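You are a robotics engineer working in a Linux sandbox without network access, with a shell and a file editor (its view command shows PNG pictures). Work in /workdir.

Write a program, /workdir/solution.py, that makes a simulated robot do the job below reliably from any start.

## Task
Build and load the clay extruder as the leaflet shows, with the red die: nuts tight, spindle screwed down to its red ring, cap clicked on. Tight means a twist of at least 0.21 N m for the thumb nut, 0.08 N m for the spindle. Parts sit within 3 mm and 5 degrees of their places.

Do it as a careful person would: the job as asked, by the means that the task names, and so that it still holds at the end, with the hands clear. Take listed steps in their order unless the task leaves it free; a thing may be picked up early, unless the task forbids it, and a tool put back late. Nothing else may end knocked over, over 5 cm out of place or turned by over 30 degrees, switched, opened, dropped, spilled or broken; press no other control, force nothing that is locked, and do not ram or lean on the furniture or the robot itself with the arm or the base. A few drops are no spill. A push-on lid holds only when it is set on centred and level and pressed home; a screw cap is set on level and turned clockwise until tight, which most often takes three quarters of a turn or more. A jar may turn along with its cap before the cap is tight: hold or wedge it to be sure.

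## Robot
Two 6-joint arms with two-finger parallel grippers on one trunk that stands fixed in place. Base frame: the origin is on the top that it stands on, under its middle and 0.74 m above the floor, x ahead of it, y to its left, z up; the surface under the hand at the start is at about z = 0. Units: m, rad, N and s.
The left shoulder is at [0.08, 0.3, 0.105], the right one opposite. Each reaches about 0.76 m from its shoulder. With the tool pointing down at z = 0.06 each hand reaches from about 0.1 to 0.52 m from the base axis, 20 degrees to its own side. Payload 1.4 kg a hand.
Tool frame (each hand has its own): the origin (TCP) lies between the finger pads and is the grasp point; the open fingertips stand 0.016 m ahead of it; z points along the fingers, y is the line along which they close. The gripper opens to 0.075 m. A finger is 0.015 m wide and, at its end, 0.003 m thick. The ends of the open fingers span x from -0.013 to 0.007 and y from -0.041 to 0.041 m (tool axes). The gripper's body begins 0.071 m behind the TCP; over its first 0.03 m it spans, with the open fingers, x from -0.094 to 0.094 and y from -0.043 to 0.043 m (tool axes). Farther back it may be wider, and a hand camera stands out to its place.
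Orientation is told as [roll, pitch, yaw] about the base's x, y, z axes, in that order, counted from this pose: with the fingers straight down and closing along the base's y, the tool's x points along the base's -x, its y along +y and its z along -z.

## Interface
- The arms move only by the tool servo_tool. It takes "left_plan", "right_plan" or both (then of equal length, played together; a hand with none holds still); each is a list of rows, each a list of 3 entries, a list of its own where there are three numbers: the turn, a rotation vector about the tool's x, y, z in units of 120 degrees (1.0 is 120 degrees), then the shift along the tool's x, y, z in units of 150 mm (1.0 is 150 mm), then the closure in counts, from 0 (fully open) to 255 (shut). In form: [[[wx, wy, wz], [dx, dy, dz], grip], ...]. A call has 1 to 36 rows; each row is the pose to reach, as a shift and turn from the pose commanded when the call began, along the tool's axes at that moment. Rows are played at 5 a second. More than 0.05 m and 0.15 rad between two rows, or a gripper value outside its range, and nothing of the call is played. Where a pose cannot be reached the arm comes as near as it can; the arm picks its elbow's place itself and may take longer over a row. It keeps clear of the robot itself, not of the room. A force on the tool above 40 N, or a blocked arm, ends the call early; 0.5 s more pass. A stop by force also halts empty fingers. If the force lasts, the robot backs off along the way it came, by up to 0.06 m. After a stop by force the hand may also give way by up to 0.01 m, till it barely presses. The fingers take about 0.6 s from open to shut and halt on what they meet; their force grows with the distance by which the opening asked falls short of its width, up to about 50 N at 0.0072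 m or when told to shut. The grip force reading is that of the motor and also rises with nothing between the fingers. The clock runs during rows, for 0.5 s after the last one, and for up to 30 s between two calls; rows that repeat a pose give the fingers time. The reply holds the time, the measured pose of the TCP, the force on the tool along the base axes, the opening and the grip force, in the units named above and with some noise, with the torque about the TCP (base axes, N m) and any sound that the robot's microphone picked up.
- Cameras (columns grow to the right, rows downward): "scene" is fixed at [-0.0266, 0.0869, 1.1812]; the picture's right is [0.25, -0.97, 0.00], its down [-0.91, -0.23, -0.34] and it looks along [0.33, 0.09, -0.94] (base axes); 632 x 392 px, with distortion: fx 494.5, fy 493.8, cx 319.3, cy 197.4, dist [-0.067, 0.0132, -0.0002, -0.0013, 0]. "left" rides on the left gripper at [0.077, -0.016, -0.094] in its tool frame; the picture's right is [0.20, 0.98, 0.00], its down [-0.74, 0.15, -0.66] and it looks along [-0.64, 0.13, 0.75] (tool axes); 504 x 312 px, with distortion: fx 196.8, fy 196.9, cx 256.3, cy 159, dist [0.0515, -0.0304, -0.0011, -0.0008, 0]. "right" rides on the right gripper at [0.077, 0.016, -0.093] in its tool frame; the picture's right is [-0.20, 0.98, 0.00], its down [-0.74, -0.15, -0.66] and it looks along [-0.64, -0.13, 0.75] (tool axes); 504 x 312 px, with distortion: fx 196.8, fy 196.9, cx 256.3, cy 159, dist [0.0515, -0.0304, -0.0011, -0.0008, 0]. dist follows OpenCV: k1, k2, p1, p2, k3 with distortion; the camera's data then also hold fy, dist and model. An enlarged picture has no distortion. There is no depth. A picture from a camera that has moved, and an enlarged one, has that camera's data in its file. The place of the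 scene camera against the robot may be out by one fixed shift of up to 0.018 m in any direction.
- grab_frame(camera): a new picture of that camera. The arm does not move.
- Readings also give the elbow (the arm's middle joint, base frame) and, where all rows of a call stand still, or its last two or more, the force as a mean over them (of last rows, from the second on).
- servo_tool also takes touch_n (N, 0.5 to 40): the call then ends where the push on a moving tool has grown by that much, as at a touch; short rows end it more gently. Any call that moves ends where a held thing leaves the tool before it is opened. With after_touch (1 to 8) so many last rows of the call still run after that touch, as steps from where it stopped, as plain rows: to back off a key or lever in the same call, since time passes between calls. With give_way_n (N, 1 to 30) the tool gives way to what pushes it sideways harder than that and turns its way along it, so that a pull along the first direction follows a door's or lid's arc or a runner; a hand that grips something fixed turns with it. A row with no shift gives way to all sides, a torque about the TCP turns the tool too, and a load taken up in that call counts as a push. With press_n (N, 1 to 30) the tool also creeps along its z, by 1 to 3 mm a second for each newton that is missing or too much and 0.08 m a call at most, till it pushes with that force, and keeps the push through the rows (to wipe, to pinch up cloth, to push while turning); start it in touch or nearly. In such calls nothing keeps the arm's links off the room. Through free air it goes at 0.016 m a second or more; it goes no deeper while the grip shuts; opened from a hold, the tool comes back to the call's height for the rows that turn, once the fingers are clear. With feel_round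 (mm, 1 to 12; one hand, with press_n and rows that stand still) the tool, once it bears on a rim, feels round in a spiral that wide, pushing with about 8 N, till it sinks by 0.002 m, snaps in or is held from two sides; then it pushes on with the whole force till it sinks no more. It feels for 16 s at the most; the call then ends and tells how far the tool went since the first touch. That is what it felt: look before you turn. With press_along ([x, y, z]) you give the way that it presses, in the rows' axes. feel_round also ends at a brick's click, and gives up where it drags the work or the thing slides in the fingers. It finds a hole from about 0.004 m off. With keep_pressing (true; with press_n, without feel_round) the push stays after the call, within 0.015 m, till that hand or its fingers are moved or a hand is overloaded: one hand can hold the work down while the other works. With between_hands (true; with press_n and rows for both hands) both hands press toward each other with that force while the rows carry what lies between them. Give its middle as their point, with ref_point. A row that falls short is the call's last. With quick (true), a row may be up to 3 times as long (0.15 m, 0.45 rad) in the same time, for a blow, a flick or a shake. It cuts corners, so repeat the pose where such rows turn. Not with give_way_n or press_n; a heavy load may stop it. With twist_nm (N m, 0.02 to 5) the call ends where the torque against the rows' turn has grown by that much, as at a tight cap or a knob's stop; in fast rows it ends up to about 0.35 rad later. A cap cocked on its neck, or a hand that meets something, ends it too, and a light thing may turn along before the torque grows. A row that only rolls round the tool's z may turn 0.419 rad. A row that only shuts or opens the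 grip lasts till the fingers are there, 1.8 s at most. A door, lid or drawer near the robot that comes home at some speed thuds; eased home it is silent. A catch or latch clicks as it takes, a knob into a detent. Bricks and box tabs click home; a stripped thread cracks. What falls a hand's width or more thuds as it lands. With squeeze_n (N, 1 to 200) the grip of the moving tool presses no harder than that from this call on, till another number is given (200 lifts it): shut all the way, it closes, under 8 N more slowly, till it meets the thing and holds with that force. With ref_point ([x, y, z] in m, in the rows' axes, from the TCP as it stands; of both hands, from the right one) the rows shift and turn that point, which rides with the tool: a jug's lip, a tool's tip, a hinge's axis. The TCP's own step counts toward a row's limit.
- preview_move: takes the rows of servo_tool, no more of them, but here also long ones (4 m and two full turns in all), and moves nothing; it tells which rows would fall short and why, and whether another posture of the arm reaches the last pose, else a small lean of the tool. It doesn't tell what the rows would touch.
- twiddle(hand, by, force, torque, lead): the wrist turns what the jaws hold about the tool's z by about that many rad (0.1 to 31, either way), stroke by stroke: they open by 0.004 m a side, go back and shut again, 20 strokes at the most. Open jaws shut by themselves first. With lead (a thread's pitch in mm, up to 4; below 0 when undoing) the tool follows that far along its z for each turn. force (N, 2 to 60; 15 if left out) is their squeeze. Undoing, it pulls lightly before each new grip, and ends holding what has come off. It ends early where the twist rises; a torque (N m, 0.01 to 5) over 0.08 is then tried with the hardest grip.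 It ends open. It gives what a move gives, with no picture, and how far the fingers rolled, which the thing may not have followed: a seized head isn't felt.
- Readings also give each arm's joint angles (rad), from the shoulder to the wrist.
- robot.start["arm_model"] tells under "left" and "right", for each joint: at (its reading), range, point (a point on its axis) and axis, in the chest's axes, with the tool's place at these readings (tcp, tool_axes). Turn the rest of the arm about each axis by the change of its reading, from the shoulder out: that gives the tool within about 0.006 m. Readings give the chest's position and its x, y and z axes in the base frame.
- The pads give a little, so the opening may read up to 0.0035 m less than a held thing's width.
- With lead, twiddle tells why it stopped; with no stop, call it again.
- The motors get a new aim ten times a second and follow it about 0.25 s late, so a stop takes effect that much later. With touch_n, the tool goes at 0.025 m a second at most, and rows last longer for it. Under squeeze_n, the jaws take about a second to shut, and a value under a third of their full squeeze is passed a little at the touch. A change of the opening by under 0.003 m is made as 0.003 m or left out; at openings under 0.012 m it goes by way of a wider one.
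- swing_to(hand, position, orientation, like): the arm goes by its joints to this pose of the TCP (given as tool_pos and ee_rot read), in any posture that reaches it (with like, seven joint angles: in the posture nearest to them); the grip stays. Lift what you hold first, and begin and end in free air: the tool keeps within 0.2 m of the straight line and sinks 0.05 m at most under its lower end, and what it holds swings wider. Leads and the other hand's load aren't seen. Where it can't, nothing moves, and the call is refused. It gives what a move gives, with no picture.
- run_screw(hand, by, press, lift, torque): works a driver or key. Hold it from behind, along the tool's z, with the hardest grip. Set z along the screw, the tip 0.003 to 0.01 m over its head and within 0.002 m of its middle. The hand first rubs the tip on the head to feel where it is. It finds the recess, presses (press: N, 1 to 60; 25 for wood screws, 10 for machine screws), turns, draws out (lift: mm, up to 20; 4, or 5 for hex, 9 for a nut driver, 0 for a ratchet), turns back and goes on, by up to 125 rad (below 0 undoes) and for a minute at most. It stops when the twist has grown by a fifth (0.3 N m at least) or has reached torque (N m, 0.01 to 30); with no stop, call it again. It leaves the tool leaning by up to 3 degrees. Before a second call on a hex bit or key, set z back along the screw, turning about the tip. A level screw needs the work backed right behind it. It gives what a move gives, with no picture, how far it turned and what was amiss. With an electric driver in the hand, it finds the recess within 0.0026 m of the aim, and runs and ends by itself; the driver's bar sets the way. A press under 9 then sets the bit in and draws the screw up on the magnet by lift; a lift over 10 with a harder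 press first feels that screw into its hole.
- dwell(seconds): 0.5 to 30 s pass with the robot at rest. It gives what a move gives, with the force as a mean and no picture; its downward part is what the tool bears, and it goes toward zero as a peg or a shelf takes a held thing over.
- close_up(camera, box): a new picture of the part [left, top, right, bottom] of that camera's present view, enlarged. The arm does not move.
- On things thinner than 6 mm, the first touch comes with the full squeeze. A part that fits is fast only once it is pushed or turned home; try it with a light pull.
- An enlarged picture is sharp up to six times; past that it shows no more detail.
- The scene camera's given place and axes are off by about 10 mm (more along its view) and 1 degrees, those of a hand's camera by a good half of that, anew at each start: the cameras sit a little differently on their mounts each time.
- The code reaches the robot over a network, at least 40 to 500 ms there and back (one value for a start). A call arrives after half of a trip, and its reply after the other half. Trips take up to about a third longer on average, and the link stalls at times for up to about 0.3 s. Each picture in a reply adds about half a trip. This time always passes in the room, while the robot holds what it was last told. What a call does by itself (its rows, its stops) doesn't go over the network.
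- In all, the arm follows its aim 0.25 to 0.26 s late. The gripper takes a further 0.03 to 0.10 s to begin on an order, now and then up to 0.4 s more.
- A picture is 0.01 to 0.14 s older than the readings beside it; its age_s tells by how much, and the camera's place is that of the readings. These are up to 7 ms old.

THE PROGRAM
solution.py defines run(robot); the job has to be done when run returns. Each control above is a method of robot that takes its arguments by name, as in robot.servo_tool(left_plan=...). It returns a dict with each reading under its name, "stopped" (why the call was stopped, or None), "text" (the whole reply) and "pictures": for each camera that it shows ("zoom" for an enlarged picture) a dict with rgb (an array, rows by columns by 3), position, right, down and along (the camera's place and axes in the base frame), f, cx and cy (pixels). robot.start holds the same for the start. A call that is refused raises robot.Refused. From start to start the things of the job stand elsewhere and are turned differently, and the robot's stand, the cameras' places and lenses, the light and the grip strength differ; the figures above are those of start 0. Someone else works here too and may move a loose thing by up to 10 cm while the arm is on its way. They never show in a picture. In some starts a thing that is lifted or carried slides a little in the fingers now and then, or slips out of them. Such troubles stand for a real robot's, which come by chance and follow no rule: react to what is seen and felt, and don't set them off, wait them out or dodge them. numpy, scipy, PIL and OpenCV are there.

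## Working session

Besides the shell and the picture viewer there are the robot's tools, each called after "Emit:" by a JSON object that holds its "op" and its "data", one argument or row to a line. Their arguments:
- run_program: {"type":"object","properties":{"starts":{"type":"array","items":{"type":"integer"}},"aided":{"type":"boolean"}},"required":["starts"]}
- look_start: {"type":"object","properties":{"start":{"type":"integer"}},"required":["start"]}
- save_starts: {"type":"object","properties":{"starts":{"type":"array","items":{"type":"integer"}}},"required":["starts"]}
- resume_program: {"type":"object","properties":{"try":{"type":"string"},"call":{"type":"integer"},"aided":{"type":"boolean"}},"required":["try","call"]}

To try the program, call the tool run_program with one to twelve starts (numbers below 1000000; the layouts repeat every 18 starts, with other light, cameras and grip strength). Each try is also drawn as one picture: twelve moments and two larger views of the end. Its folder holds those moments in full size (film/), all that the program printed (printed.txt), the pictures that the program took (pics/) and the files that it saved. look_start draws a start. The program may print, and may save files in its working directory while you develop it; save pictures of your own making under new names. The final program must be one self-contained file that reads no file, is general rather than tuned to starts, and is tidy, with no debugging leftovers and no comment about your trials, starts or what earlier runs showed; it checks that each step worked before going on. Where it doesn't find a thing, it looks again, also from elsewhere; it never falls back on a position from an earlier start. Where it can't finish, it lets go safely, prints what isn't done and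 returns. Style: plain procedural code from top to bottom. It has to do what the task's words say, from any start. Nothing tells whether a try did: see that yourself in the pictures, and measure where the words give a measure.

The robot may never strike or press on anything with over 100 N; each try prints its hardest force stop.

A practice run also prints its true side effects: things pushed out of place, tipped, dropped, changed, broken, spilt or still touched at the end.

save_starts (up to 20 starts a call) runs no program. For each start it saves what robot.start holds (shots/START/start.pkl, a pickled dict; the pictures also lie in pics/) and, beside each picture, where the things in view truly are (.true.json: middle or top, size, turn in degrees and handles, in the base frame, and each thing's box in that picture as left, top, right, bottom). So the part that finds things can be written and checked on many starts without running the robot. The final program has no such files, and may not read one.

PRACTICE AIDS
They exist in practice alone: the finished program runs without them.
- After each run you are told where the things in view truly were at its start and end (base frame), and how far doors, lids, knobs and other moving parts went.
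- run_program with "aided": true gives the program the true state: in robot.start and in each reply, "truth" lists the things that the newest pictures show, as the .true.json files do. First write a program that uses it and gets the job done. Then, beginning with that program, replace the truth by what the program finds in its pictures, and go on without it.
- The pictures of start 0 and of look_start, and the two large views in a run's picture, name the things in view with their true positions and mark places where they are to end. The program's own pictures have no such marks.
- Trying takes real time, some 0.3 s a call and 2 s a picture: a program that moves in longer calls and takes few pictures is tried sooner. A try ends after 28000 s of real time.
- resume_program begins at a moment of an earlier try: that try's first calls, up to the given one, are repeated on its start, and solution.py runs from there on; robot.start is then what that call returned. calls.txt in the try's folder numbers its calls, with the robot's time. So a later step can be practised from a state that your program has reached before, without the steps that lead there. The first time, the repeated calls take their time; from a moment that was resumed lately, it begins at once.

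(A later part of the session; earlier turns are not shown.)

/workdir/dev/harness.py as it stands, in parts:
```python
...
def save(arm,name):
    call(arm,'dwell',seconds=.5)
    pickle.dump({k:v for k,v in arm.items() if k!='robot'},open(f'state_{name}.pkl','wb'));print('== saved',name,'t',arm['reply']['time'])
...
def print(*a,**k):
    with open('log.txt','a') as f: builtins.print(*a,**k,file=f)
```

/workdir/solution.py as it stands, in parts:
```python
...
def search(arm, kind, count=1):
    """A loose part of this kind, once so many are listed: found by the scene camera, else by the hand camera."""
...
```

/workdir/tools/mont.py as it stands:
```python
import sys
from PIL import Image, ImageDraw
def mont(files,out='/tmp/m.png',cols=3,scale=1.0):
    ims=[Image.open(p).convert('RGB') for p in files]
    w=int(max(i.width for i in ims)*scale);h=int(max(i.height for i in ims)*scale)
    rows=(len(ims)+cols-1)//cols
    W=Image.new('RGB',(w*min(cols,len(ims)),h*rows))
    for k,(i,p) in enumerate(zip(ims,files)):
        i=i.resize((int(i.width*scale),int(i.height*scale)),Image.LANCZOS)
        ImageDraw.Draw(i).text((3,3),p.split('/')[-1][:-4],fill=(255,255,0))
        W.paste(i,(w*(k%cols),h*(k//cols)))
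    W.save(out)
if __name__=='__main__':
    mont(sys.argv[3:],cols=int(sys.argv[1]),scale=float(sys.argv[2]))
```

Emit:
{"op": "run_program", "data": {
  "starts": [144,145,146,147,148,149,150,151,152,153,154,155]
}}

```text
start 144: the program ran to its end; ended at 2270 s after 883 calls; force stops 0; side effects: none; picture: runs/095_start144/film.png
truly, at the start (base frame, m): strap die middle [0.362, 0.547, 0.008], turned 95.0 degrees; extruder barrel middle [0.472, 0.431, 0.043], turned 148.0 degrees; clay slug middle [0.448, 0.272, 0.015], turned 134.0 degrees; clay slug middle [0.529, 0.215, 0.015], turned 136.0 degrees; piston middle [0.346, 0.642, 0.018], turned 155.0 degrees; crosshead middle [0.289, 0.06, 0.007], turned -84.0 degrees; wing handle middle [0.236, 0.282, 0.009], turned -150.0 degrees; thumb nut middle [0.231, -0.028, 0.008], turned 1.0 degrees; thumb nut middle [0.393, -0.049, 0.008], turned 118.0 degrees; spindle middle [0.183, 0.103, 0.012], turned 115.0 degrees; lock cap middle [0.185, 0.205, 0.009], turned -100.0 degrees; long ware board middle [0.48, -0.2, 0.006], turned -88.0 degrees; spindle block middle [0.425, 0.1, 0.017], turned -90.0 degrees; star die middle [0.255, 0.43, 0.008], turned -70.0 degrees; leaflet middle [0.639, 0.54, 0.133], turned -90.0 degrees; coil die middle [0.265, 0.61, 0.008], turned -70.0 degrees
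truly, at the end (base frame, m): strap die middle [0.361, 0.3, 0.06], turned 90.0 degrees; extruder barrel middle [0.36, 0.3, 0.105], turned 146.0 degrees; clay slug middle [0.36, 0.301, 0.083], turned -148.0 degrees; clay slug middle [0.36, 0.301, 0.113], turned 145.0 degrees; piston middle [0.36, 0.3, 0.146], turned 110.0 degrees; crosshead middle [0.36, 0.301, 0.174], turned -90.0 degrees; wing handle middle [0.361, 0.301, 0.248], turned -90.0 degrees; thumb nut middle [0.36, 0.244, 0.189], turned 75.0 degrees; thumb nut middle [0.36, 0.356, 0.189], turned -165.0 degrees; spindle middle [0.36, 0.301, 0.215], turned -84.0 degrees; lock cap middle [0.36, 0.301, 0.266], turned -114.0 degrees; star die middle [0.255, 0.43, 0.008], turned -70.0 degrees; coil die middle [0.265, 0.61, 0.008], turned -70.0 degrees
The extruder is built and loaded.

start 145: the program ran to its end; ended at 2238 s after 983 calls; force stops 0; side effects: none; picture: runs/095_start145/film.png
truly, at the start (base frame, m): strap die middle [0.431, 0.033, 0.008], turned 131.0 degrees; extruder barrel middle [0.453, -0.112, 0.043], turned 117.0 degrees; clay slug middle [0.479, -0.2, 0.015], turned -93.0 degrees; clay slug middle [0.453, 0.118, 0.015], turned 112.0 degrees; piston middle [0.33, 0.013, 0.018], turned -92.0 degrees; crosshead middle [0.387, -0.485, 0.007], turned 170.0 degrees; wing handle middle [0.24, -0.205, 0.009], turned -71.0 degrees; thumb nut middle [0.133, -0.207, 0.008], turned 108.0 degrees; thumb nut middle [0.212, -0.513, 0.008], turned -87.0 degrees; spindle middle [0.242, -0.404, 0.012], turned -26.0 degrees; bagged clay middle [0.45, 0.35, 0.043], turned -94.0 degrees; spindle block middle [0.425, -0.4, 0.017], turned -90.0 degrees; coil die middle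 [0.265, 0.11, 0.008], turned -70.0 degrees; star die middle [0.255, -0.07, 0.008], turned -70.0 degrees; leaflet middle [0.633, 0.012, 0.133], turned -85.0 degrees; long ware board middle [0.48, -0.7, 0.006], turned -88.0 degrees
truly, at the end (base frame, m): strap die middle [0.361, -0.2, 0.06], turned 90.0 degrees; extruder barrel middle [0.36, -0.2, 0.105], turned 78.0 degrees; clay slug middle [0.36, -0.201, 0.113], turned 78.0 degrees; piston middle [0.36, -0.2, 0.146], turned -121.0 degrees; crosshead middle [0.36, -0.201, 0.174], turned -90.0 degrees; wing handle middle [0.361, -0.2, 0.248], turned 90.0 degrees; thumb nut middle [0.36, -0.256, 0.189], turned 149.0 degrees; thumb nut middle [0.36, -0.144, 0.189], turned 40.0 degrees; spindle middle [0.36, -0.201, 0.215], turned -111.0 degrees; lock cap middle [0.36, -0.201, 0.266], turned -134.0 degrees; spindle block middle [0.425, -0.4, 0.017], turned -90.0 degrees
Setback: the fingers have missed the die.
Setback: the barrel is no longer between the fingers.
The extruder is built and loaded.

start 146: the program ran to its end; ended at 2022 s after 834 calls; force stops 0; side effects: none; picture: runs/095_start146/film.png
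truly, at the start (base frame, m): strap die middle [0.124, 0.472, 0.008], turned 78.0 degrees; extruder barrel middle [0.462, 0.355, 0.043], turned -130.0 degrees; clay slug middle [0.481, 0.197, 0.015], turned 161.0 degrees; clay slug middle [0.421, 0.54, 0.015], turned 60.0 degrees; piston middle [0.39, 0.443, 0.018], turned 134.0 degrees; crosshead middle [0.2, 0.082, 0.007], turned -30.0 degrees; wing handle middle [0.195, 0.252, 0.009], turned 11.0 degrees; thumb nut middle [0.401, -0.053, 0.008], turned -60.0 degrees; thumb nut middle [0.498, 0.135, 0.008], turned 173.0 degrees; spindle middle [0.47, 0.032, 0.013], turned 49.0 degrees; lock cap middle [0.349, -0.047, 0.009], turned 28.0 degrees; long ware board middle [0.48, -0.2, 0.006], turned -88.0 degrees; spindle block middle [0.425, 0.1, 0.017], turned -90.0 degrees; star die middle [0.255, 0.43, 0.008], turned -70.0 degrees; leaflet middle [0.655, 0.506, 0.133], turned -91.0 degrees; coil die middle [0.265, 0.61, 0.008], turned -70.0 degrees
truly, at the end (base frame, m): extruder barrel middle [0.359, 0.3, 0.105], turned -102.0 degrees; clay slug middle [0.359, 0.299, 0.083], turned 163.0 degrees; clay slug middle [0.359, 0.299, 0.113], turned 41.0 degrees; piston middle [0.359, 0.3, 0.146], turned 118.0 degrees; crosshead middle [0.36, 0.3, 0.174], turned -91.0 degrees; wing handle middle [0.361, 0.301, 0.248], turned 90.0 degrees; thumb nut middle [0.36, 0.356, 0.189], turned 5.0 degrees; thumb nut middle [0.36, 0.244, 0.189], turned 177.0 degrees; spindle middle [0.36, 0.3, 0.215], turned -145.0 degrees; lock cap middle [0.36, 0.3, 0.266], turned 89.0 degrees; star die middle [0.255, 0.43, 0.008], turned -70.0 degrees; coil die middle [0.265, 0.61, 0.008], turned -70.0 degrees
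The extruder is built and loaded.

start 147: the program ran to its end; ended at 2061 s after 841 calls; force stops 0; side effects: none; picture: runs/095_start147/film.png
truly, at the start (base frame, m): strap die middle [0.174, -0.071, 0.008], turned 154.0 degrees; extruder barrel middle [0.366, 0.051, 0.043], turned 20.0 degrees; clay slug middle [0.469, -0.053, 0.015], turned -175.0 degrees; clay slug middle [0.524, -0.369, 0.015], turned -121.0 degrees; piston middle [0.439, -0.165, 0.018], turned -132.0 degrees; crosshead middle [0.288, -0.479, 0.007], turned -99.0 degrees; wing handle middle [0.29, -0.313, 0.009], turned 88.0 degrees; thumb nut middle [0.216, -0.382, 0.008], turned -29.0 degrees; thumb nut middle [0.134, -0.458, 0.008], turned -165.0 degrees; spindle middle [0.302, -0.621, 0.012], turned 11.0 degrees; lock cap middle [0.465, -0.385, 0.009], turned -67.0 degrees; bagged clay middle [0.45, 0.25, 0.043], turned -94.0 degrees; spindle block middle [0.425, -0.5, 0.017], turned -90.0 degrees; star die middle [0.255, -0.17, 0.008], turned -70.0 degrees; leaflet middle [0.623, -0.065, 0.133], turned -87.0 degrees; coil die middle [0.265, 0.01, 0.008], turned -70.0 degrees
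truly, at the end (base frame, m): extruder barrel middle [0.359, -0.3, 0.105], turned -25.0 degrees; piston middle [0.359, -0.3, 0.146], turned -148.0 degrees; crosshead middle [0.359, -0.3, 0.174], turned 90.0 degrees; wing handle middle [0.36, -0.3, 0.248], turned -90.0 degrees; thumb nut middle [0.36, -0.244, 0.189], turned 54.0 degrees; thumb nut middle [0.36, -0.356, 0.189], turned -22.0 degrees; spindle middle [0.359, -0.3, 0.215], turned -133.0 degrees; lock cap middle [0.359, -0.3, 0.266], turned -113.0 degrees; spindle block middle [0.425, -0.5, 0.017], turned -90.0 degrees
The extruder is built and loaded.

start 148: the program ran to its end; ended at 1985 s after 844 calls; force stops 0; side effects: none; picture: runs/095_start148/film.png
truly, at the start (base frame, m): strap die middle [0.246, -0.291, 0.008], turned 112.0 degrees; extruder barrel middle [0.482, -0.252, 0.043], turned -43.0 degrees; clay slug middle [0.405, -0.128, 0.015], turned -31.0 degrees; clay slug middle [0.162, -0.352, 0.015], turned -101.0 degrees; piston middle [0.502, -0.063, 0.018], turned -19.0 degrees; crosshead middle [0.348, -0.428, 0.007], turned 5.0 degrees; wing handle middle [0.185, -0.464, 0.009], turned -23.0 degrees; thumb nut middle [0.498, -0.44, 0.008], turned 127.0 degrees; thumb nut middle [0.19, -0.662, 0.008], turned 81.0 degrees; spindle middle [0.189, -0.573, 0.012], turned -101.0 degrees; lock cap middle [0.307, -0.642, 0.009], turned 177.0 degrees; bagged clay middle [0.45, 0.25, 0.043], turned -94.0 degrees; spindle block middle [0.425, -0.5, 0.017], turned -90.0 degrees; coil die middle [0.265, 0.01, 0.008], turned -70.0 degrees; long ware board middle [0.48, -0.8, 0.006], turned -88.0 degrees; leaflet middle [0.657, -0.069, 0.133], turned -90.0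 degrees
truly, at the end (base frame, m): extruder barrel middle [0.359, -0.3, 0.105], turned -72.0 degrees; piston middle [0.358, -0.3, 0.146], turned -48.0 degrees; crosshead middle [0.36, -0.299, 0.174], turned -90.0 degrees; wing handle middle [0.361, -0.299, 0.248], turned 90.0 degrees; thumb nut middle [0.36, -0.356, 0.189], turned 138.0 degrees; thumb nut middle [0.36, -0.244, 0.189], turned 173.0 degrees; spindle middle [0.36, -0.299, 0.215], turned -111.0 degrees; lock cap middle [0.36, -0.299, 0.266], turned -137.0 degrees; spindle block middle [0.425, -0.5, 0.017], turned -90.0 degrees
The extruder is built and loaded.

start 149: the program ran to its end; ended at 2014 s after 813 calls; force stops 0; side effects: none; picture: runs/095_start149/film.png
truly, at the start (base frame, m): strap die middle [0.084, -0.083, 0.008], turned 104.0 degrees; extruder barrel middle [0.38, 0.045, 0.043], turned -58.0 degrees; clay slug middle [0.216, -0.383, 0.015], turned 149.0 degrees; clay slug middle [0.449, -0.07, 0.015], turned 12.0 degrees; piston middle [0.382, 0.135, 0.018], turned 58.0 degrees; crosshead middle [0.502, -0.189, 0.007], turned -87.0 degrees; wing handle middle [0.302, -0.311, 0.009], turned 111.0 degrees; thumb nut middle [0.141, -0.152, 0.008], turned 94.0 degrees; thumb nut middle [0.229, -0.234, 0.008], turned -102.0 degrees; spindle middle [0.181, -0.491, 0.012], turned 157.0 degrees; lock cap middle [0.495, -0.407, 0.009], turned 143.0 degrees; bagged clay middle [0.45, 0.35, 0.043], turned -94.0 degrees; spindle block middle [0.425, -0.4, 0.017], turned -90.0 degrees; coil die middle [0.265, 0.11, 0.008], turned -70.0 degrees; star die middle [0.255, -0.07, 0.008], turned -70.0 degrees; leaflet middle [0.661, 0.037, 0.133], turned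 -88.0 degrees
truly, at the end (base frame, m): extruder barrel middle [0.36, -0.2, 0.105], turned -103.0 degrees; piston middle [0.359, -0.2, 0.146], turned 27.0 degrees; crosshead middle [0.361, -0.2, 0.174], turned -90.0 degrees; wing handle middle [0.361, -0.2, 0.248], turned 90.0 degrees; thumb nut middle [0.36, -0.144, 0.189], turned 4.0 degrees; thumb nut middle [0.36, -0.256, 0.189], turned -38.0 degrees; spindle middle [0.361, -0.2, 0.215], turned -94.0 degrees; lock cap middle [0.361, -0.2, 0.266], turned 158.0 degrees; spindle block middle [0.425, -0.4, 0.017], turned -90.0 degrees
The extruder is built and loaded.

start 150: the program ran to its end; ended at 2128 s after 853 calls; force stops 0; side effects: none; picture: runs/095_start150/film.png
truly, at the start (base frame, m): strap die middle [0.099, 0.466, 0.008], turned 156.0 degrees; extruder barrel middle [0.491, 0.329, 0.043], turned 177.0 degrees; clay slug middle [0.394, 0.632, 0.015], turned -59.0 degrees; clay slug middle [0.488, 0.572, 0.015], turned 80.0 degrees; piston middle [0.433, 0.501, 0.018], turned -159.0 degrees; crosshead middle [0.104, 0.117, 0.007], turned 132.0 degrees; wing handle middle [0.217, 0.324, 0.009], turned 25.0 degrees; thumb nut middle [0.468, 0.189, 0.008], turned -18.0 degrees; thumb nut middle [0.282, 0.038, 0.008], turned -96.0 degrees; spindle middle [0.502, 0.058, 0.013], turned -73.0 degrees; lock cap middle [0.173, 0.217, 0.009], turned 27.0 degrees; coil die middle [0.265, 0.61, 0.008], turned -70.0 degrees; long ware board middle [0.48, -0.2, 0.006], turned -88.0 degrees; star die middle [0.255, 0.43, 0.008], turned -70.0 degrees; bagged clay middle [0.45, 0.85, 0.043], turned -94.0 degrees; spindle block middle [0.425, 0.1, 0.017], turned -90.0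 degrees
truly, at the end (base frame, m): strap die middle [0.36, 0.3, 0.06], turned 88.0 degrees; extruder barrel middle [0.359, 0.3, 0.105], turned 176.0 degrees; clay slug middle [0.359, 0.298, 0.113], turned -102.0 degrees; clay slug middle [0.358, 0.299, 0.083], turned 45.0 degrees; piston middle [0.359, 0.299, 0.146], turned 170.0 degrees; crosshead middle [0.36, 0.301, 0.174], turned 90.0 degrees; wing handle middle [0.36, 0.3, 0.248], turned 90.0 degrees; thumb nut middle [0.36, 0.244, 0.189], turned -27.0 degrees; thumb nut middle [0.36, 0.356, 0.189], turned -26.0 degrees; spindle middle [0.36, 0.301, 0.215], turned -99.0 degrees; lock cap middle [0.36, 0.301, 0.266], turned -7.0 degrees; star die middle [0.255, 0.43, 0.008], turned -70.0 degrees; coil die middle [0.265, 0.61, 0.008], turned -70.0 degrees
The extruder is built and loaded.

start 151: the program ran to its end; ended at 2345 s after 956 calls; force stops 0; side effects: none; picture: runs/095_start151/film.png
truly, at the start (base frame, m): strap die middle [0.232, 0.298, 0.008], turned -24.0 degrees; extruder barrel middle [0.149, 0.429, 0.043], turned 46.0 degrees; clay slug middle [0.473, 0.282, 0.015], turned -59.0 degrees; clay slug middle [0.362, 0.603, 0.015], turned -4.0 degrees; piston middle [0.463, 0.561, 0.018], turned 74.0 degrees; crosshead middle [0.158, 0.078, 0.007], turned -6.0 degrees; wing handle middle [0.207, 0.179, 0.009], turned -36.0 degrees; thumb nut middle [0.464, 0.361, 0.008], turned 102.0 degrees; thumb nut middle [0.311, 0.169, 0.008], turned 78.0 degrees; spindle middle [0.524, 0.174, 0.013], turned 5.0 degrees; lock cap middle [0.274, 0.073, 0.009], turned 115.0 degrees; long ware board middle [0.48, -0.2, 0.006], turned -88.0 degrees; star die middle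 [0.255, 0.43, 0.008], turned -70.0 degrees; spindle block middle [0.425, 0.1, 0.017], turned -90.0 degrees; leaflet middle [0.636, 0.525, 0.133], turned -89.0 degrees; coil die middle [0.265, 0.61, 0.008], turned -70.0 degrees
truly, at the end (base frame, m): extruder barrel middle [0.36, 0.3, 0.105], turned -44.0 degrees; clay slug middle [0.36, 0.298, 0.083], turned 1.0 degrees; clay slug middle [0.36, 0.299, 0.113], turned -84.0 degrees; piston middle [0.36, 0.3, 0.146], turned 53.0 degrees; crosshead middle [0.36, 0.3, 0.174], turned 90.0 degrees; wing handle middle [0.36, 0.3, 0.248], turned -90.0 degrees; thumb nut middle [0.36, 0.356, 0.189], turned -165.0 degrees; thumb nut middle [0.36, 0.244, 0.189], turned 126.0 degrees; spindle middle [0.36, 0.3, 0.215], turned -129.0 degrees; lock cap middle [0.36, 0.3, 0.266], turned 159.0 degrees; star die middle [0.255, 0.43, 0.008], turned -70.0 degrees; coil die middle [0.265, 0.61, 0.008], turned -70.0 degrees
Setback: the arm was stopped on its way (stopped in row 14 (left hand): the held thing left the tool; the commanded pose is now the measured one).
Setback: the tipped slug is no longer between the fingers.
Setback: the arm was stopped on its way (stopped in row 9 (left hand): the held thing left the tool; the commanded pose is now the measured one).
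The extruder is built and loaded.

start 152: the program ran to its end; ended at 2283 s after 892 calls; force stops 0; side effects: none; picture: runs/095_start152/film.png
truly, at the start (base frame, m): strap die middle [0.366, 0.607, 0.008], turned -117.0 degrees; extruder barrel middle [0.493, 0.566, 0.043], turned -167.0 degrees; clay slug middle [0.293, 0.481, 0.015], turned 83.0 degrees; clay slug middle [0.437, 0.286, 0.015], turned 17.0 degrees; piston middle [0.438, 0.392, 0.018], turned -81.0 degrees; crosshead middle [0.506, 0.175, 0.007], turned 50.0 degrees; wing handle middle [0.204, 0.23, 0.009], turned 149.0 degrees; thumb nut middle [0.508, 0.281, 0.008], turned -8.0 degrees; thumb nut middle [0.277, -0.058, 0.008], turned -113.0 degrees; spindle middle [0.408, 0.131, 0.012], turned -73.0 degrees; lock cap middle [0.213, 0.149, 0.009], turned -32.0 degrees; coil die middle [0.265, 0.56, 0.008], turned -70.0 degrees; long ware board middle [0.48, -0.25, 0.006], turned -88.0 degrees; star die middle [0.255, 0.38, 0.008], turned -70.0 degrees; bagged clay middle [0.45, 0.8, 0.043], turned -94.0 degrees; spindle block middle [0.425, 0.05, 0.017], turned -90.0 degrees
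truly, at the end (base frame, m): strap die middle [0.36, 0.25, 0.06], turned 90.0 degrees; extruder barrel middle [0.36, 0.249, 0.105], turned 165.0 degrees; clay slug middle [0.361, 0.251, 0.083], turned 23.0 degrees; clay slug middle [0.362, 0.249, 0.113], turned -61.0 degrees; piston middle [0.36, 0.25, 0.146], turned -111.0 degrees; crosshead middle [0.359, 0.251, 0.174], turned -90.0 degrees; wing handle middle [0.36, 0.251, 0.248], turned -91.0 degrees; thumb nut middle [0.36, 0.194, 0.189], turned -49.0 degrees; thumb nut middle [0.36, 0.306, 0.189], turned -28.0 degrees; spindle middle [0.359, 0.251, 0.215], turned -140.0 degrees; lock cap middle [0.359, 0.251, 0.266], turned 48.0 degrees; coil die middle [0.265, 0.56, 0.008], turned -70.0 degrees; star die middle [0.255, 0.38, 0.008], turned -70.0 degrees
Setback: the arm was stopped on its way (stopped in row 13 (left hand): the held thing left the tool; the commanded pose is now the measured one).
Setback: the barrel is no longer between the fingers.
The extruder is built and loaded.

start 153: the program ran to its end; ended at 2132 s after 893 calls; force stops 0; side effects: none; picture: runs/095_start153/film.png
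truly, at the start (base frame, m): strap die middle [0.128, -0.181, 0.008], turned -101.0 degrees; extruder barrel middle [0.46, -0.029, 0.043], turned -121.0 degrees; clay slug middle [0.387, -0.328, 0.015], turned -174.0 degrees; clay slug middle [0.483, -0.123, 0.015], turned 48.0 degrees; piston middle [0.492, 0.104, 0.018], turned 69.0 degrees; crosshead middle [0.243, -0.415, 0.007], turned -177.0 degrees; wing handle middle [0.25, -0.334, 0.009], turned -173.0 degrees; thumb nut middle [0.306, -0.519, 0.008], turned 103.0 degrees; thumb nut middle [0.194, -0.527, 0.008], turned -15.0 degrees; spindle middle [0.535, -0.468, 0.012], turned 82.0 degrees; lock cap middle [0.462, -0.245, 0.009], turned 155.0 degrees; bagged clay middle [0.45, 0.35, 0.043], turned -94.0 degrees; coil die middle [0.265, 0.11, 0.008], turned -70.0 degrees; spindle block middle [0.425, -0.4, 0.017], turned -90.0 degrees; leaflet middle [0.649, 0.008, 0.133], turned -88.0 degrees; long ware board middle [0.48, -0.7, 0.006], turned -88.0 degrees
truly, at the end (base frame, m): extruder barrel middle [0.359, -0.2, 0.105], turned -147.0 degrees; piston middle [0.359, -0.2, 0.146], turned 38.0 degrees; crosshead middle [0.36, -0.201, 0.174], turned -90.0 degrees; wing handle middle [0.361, -0.201, 0.248], turned 90.0 degrees; thumb nut middle [0.36, -0.144, 0.189], turned -146.0 degrees; thumb nut middle [0.36, -0.256, 0.189], turned 78.0 degrees; spindle middle [0.36, -0.201, 0.215], turned -127.0 degrees; lock cap middle [0.36, -0.201, 0.266], turned 95.0 degrees; spindle block middle [0.425, -0.4, 0.017], turned -90.0 degrees
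The extruder is built and loaded.

start 154: the program ran to its end; ended at 2321 s after 823 calls; force stops 0; side effects: none; picture: runs/095_start154/film.png
truly, at the start (base frame, m): strap die middle [0.427, 0.037, 0.008], turned -159.0 degrees; extruder barrel middle [0.166, -0.13, 0.043], turned 178.0 degrees; clay slug middle [0.508, -0.246, 0.015], turned 98.0 degrees; clay slug middle [0.489, -0.065, 0.015], turned -128.0 degrees; piston middle [0.351, 0.129, 0.018], turned 11.0 degrees; crosshead middle [0.17, -0.511, 0.007], turned 109.0 degrees; wing handle middle [0.197, -0.241, 0.009], turned 7.0 degrees; thumb nut middle [0.349, -0.545, 0.008], turned -34.0 degrees; thumb nut middle [0.328, -0.388, 0.008], turned -54.0 degrees; lock cap middle [0.278, -0.522, 0.009], turned 124.0 degrees; bagged clay middle [0.45, 0.35, 0.043], turned -94.0 degrees; spindle block middle [0.425, -0.4, 0.017], turned -90.0 degrees; coil die middle [0.265, 0.11, 0.008], turned -70.0 degrees; star die middle [0.255, -0.07, 0.008], turned -70.0 degrees; leaflet middle [0.652, 0.021, 0.133], turned -93.0 degrees; long ware board middle [0.48, -0.7, 0.006], turned -88.0 degrees
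truly, at the end (base frame, m): strap die middle [0.361, -0.2, 0.06], turned -89.0 degrees; extruder barrel middle [0.361, -0.2, 0.105], turned 121.0 degrees; piston middle [0.361, -0.199, 0.146], turned -33.0 degrees; crosshead middle [0.36, -0.199, 0.174], turned -90.0 degrees; wing handle middle [0.361, -0.199, 0.248], turned -90.0 degrees; thumb nut middle [0.36, -0.144, 0.189], turned 45.0 degrees; thumb nut middle [0.36, -0.256, 0.189], turned -10.0 degrees; spindle middle [0.36, -0.199, 0.215], turned -115.0 degrees; lock cap middle [0.36, -0.199, 0.266], turned -174.0 degrees; spindle block middle [0.425, -0.4, 0.017], turned -90.0 degrees
The extruder is built and loaded.

start 155: the program ran to its end; ended at 2288 s after 901 calls; force stops 0; side effects: none; picture: runs/095_start155/film.png
truly, at the start (base frame, m): strap die middle [0.397, 0.634, 0.008], turned 106.0 degrees; extruder barrel middle [0.451, 0.451, 0.043], turned 35.0 degrees; clay slug middle [0.358, 0.188, 0.015], turned -84.0 degrees; clay slug middle [0.144, 0.447, 0.015], turned -115.0 degrees; piston middle [0.446, 0.344, 0.018], turned 48.0 degrees; crosshead middle [0.525, 0.215, 0.007], turned -164.0 degrees; wing handle middle [0.268, 0.262, 0.009], turned -116.0 degrees; thumb nut middle [0.338, 0.125, 0.008], turned -62.0 degrees; thumb nut middle [0.239, 0.126, 0.008], turned -156.0 degrees; spindle middle [0.09, 0.077, 0.012], turned 126.0 degrees; lock cap middle [0.415, 0.169, 0.009], turned -12.0 degrees; long ware board middle [0.48, -0.2, 0.006], turned -88.0 degrees; star die middle [0.255, 0.43, 0.008], turned -70.0 degrees; spindle block middle [0.425, 0.1, 0.017], turned -90.0 degrees; leaflet middle [0.634, 0.529, 0.133], turned -97.0 degrees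; coil die middle [0.265, 0.61, 0.008], turned -70.0 degrees
truly, at the end (base frame, m): strap die middle [0.36, 0.299, 0.06], turned 89.0 degrees; extruder barrel middle [0.359, 0.299, 0.105], turned 19.0 degrees; clay slug middle [0.358, 0.299, 0.083], turned -148.0 degrees; piston middle [0.359, 0.3, 0.146], turned 93.0 degrees; crosshead middle [0.36, 0.299, 0.174], turned -90.0 degrees; wing handle middle [0.36, 0.299, 0.248], turned 90.0 degrees; thumb nut middle [0.36, 0.356, 0.189], turned -6.0 degrees; thumb nut middle [0.36, 0.244, 0.189], turned -105.0 degrees; spindle middle [0.36, 0.299, 0.215], turned -111.0 degrees; lock cap middle [0.36, 0.299, 0.266], turned -13.0 degrees; star die middle [0.255, 0.43, 0.008], turned -70.0 degrees
The extruder is built and loaded.
```

View /workdir/runs/095_start151/film.png

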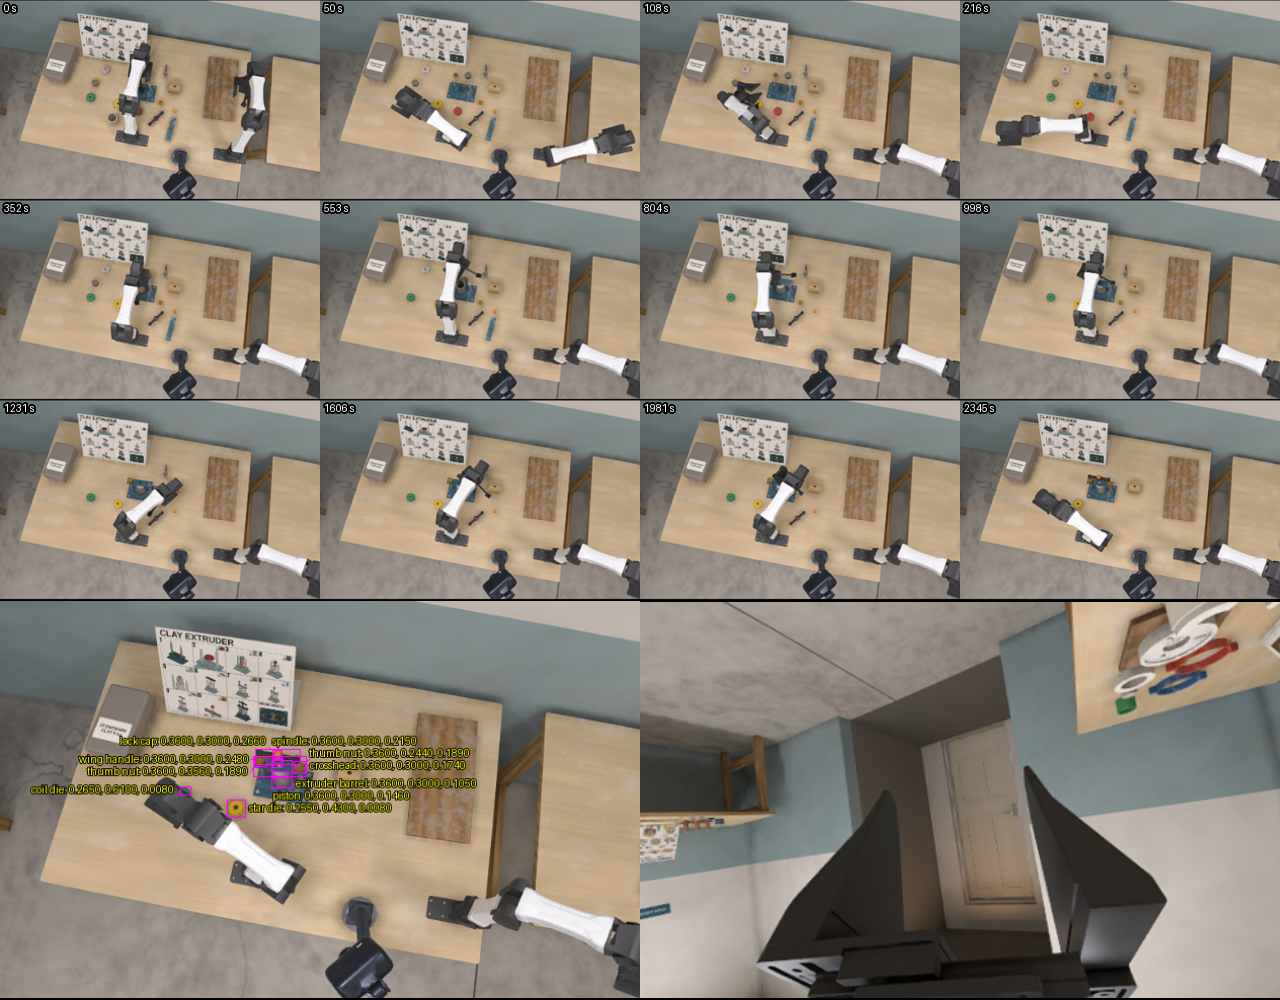

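```bash
cd /workdir; cmp solution.py old/solution_095.py && cmp solution.py runs/095_start155/solution.py && echo same; ls runs/095_start151/film; ls runs/095_start151/pics | tail -4; cat tools/pt.py; for s in 145 151 152; do echo == $s; grep -n -i "dwell" runs/095_start$s/calls.txt | awk '$2>170' | head; done
```

```text
same
00_0s.png
01_50s.png
02_108s.png
03_216s.png
04_352s.png
05_553s.png
06_804s.png
07_998s.png
08_1231s.png
09_1606s.png
10_1981s.png
11_2345s.png
991_zoom.json
991_zoom.png
994_zoom.json
994_zoom.png
# pics of a run between two times: pt.py RUN t0 t1 [cols scale]
import sys,glob,re,subprocess
run,t0,t1=sys.argv[1],float(sys.argv[2]),float(sys.argv[3])
C=[l.split() for l in open(f'runs/{run}/calls.txt')]
P=sorted(glob.glob(f'runs/{run}/pics/*_zoom.png'),key=lambda f:int(re.search(r'/(\d+)_',f.split('pics')[1])[1]))
Z=[c for c in C if c[3]=='close_up']
print(len(P),len(Z))
F=[p for p,c in zip(P,Z) if t0<=float(c[1])<=t1];print([(c[0],c[1],p.split('/')[-1][:-9]) for p,c in zip(P,Z) if t0<=float(c[1])<=t1])
subprocess.run(['python3','tools/mont.py',*(sys.argv[4:6] or ['4','.8']),*F])
== 145
186:186 288.4 s dwell
== 151
252:252 407.0 s dwell
327:327 540.3 s dwell
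413:413 694.7 s dwell
== 152
140:140 239.1 s dwell
176:176 300.9 s dwell
```

```bash
cd /workdir; python3 - <<'E'
import glob,re,numpy as np
from PIL import Image,ImageDraw
W,H=252,156
sheet=Image.new('RGB',(W*6,H*4))
for k,s in enumerate(range(144,156)):
    P=sorted(glob.glob(f'runs/095_start{s}/pics/*_zoom.png'),key=lambda f:int(re.search(r'/(\d+)_zoom',f)[1]))
    C=[l.split() for l in open(f'runs/095_start{s}/calls.txt')]
    Z=[float(c[1]) for c in C if c[3]=='close_up']
    def score(f):
        a=np.array(Image.open(f).convert('RGB').resize((W,H)),float)
        red=((a[...,0]>1.7*a[...,1])&(a[...,0]>90)).mean(); blue=((a[...,2]>a[...,0]*1.15)).mean()
        return min(red*2,blue)
    cand=[p for p,t in zip(P,Z) if 150<t<520]
    for r,f in enumerate((max(cand,key=score),P[-1])):
        im=Image.open(f).convert('RGB').resize((W,H));ImageDraw.Draw(im).text((3,3),str(s),fill=(255,255,0))
        sheet.paste(im,(W*(k%6),H*(2*(k//6)+r)))
sheet.save('/tmp/end.png')
E
grep -n -i "open(\|pickle\|truth\|start [0-9]\|trial\|debug" solution.py | head; grep -c "print(" solution.py; sed -n 1,20p solution.py
```

```text
5
"""Builds and loads the clay extruder.

The scene camera finds the parts and the hand camera calibrates the working arm on the stand. Each part is then
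measured by its outline, picked, measured again in the hand, set in its place by sight and touch, and checked.
Poses are 4 x 4 matrices in metres; the shapes of things are given in millimetres.
"""
import cv2
import numpy as np
from numpy.linalg import inv as inverse, norm
from scipy.ndimage import gaussian_filter1d
from scipy.optimize import least_squares
from scipy.sparse.csgraph import dijkstra
from scipy.spatial import ConvexHull
from scipy.spatial.transform import Rotation


class Setback(Exception):
    """A step did not work; the text says what was seen or felt."""
```

View /tmp/end.png

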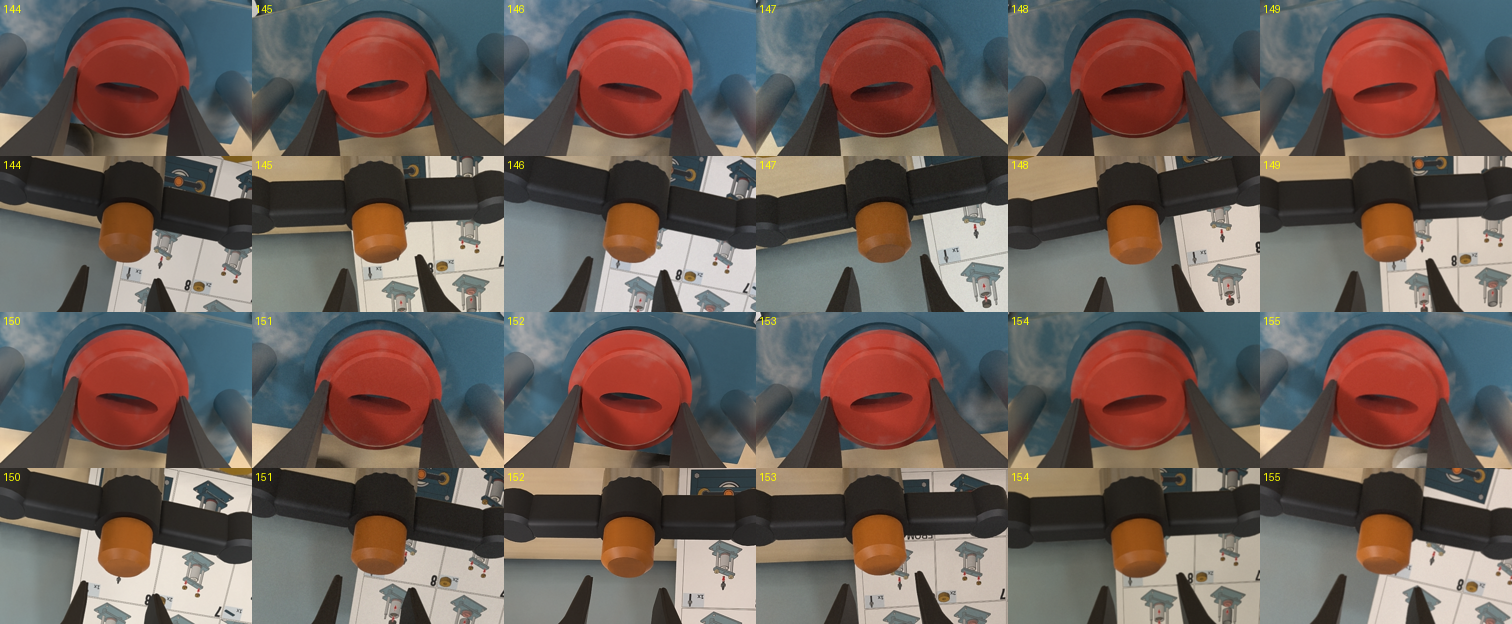

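```bash
cd /workdir && cmp solution.py old/solution_095.py && echo identical && python3 -c "import ast;ast.parse(open('solution.py').read());print('parses')" && wc -l solution.py && grep -nE "open\(|pickle|imwrite|imread|np\.load|np\.save|truth" solution.py | head
```

```text
identical
parses
2071 solution.py
```

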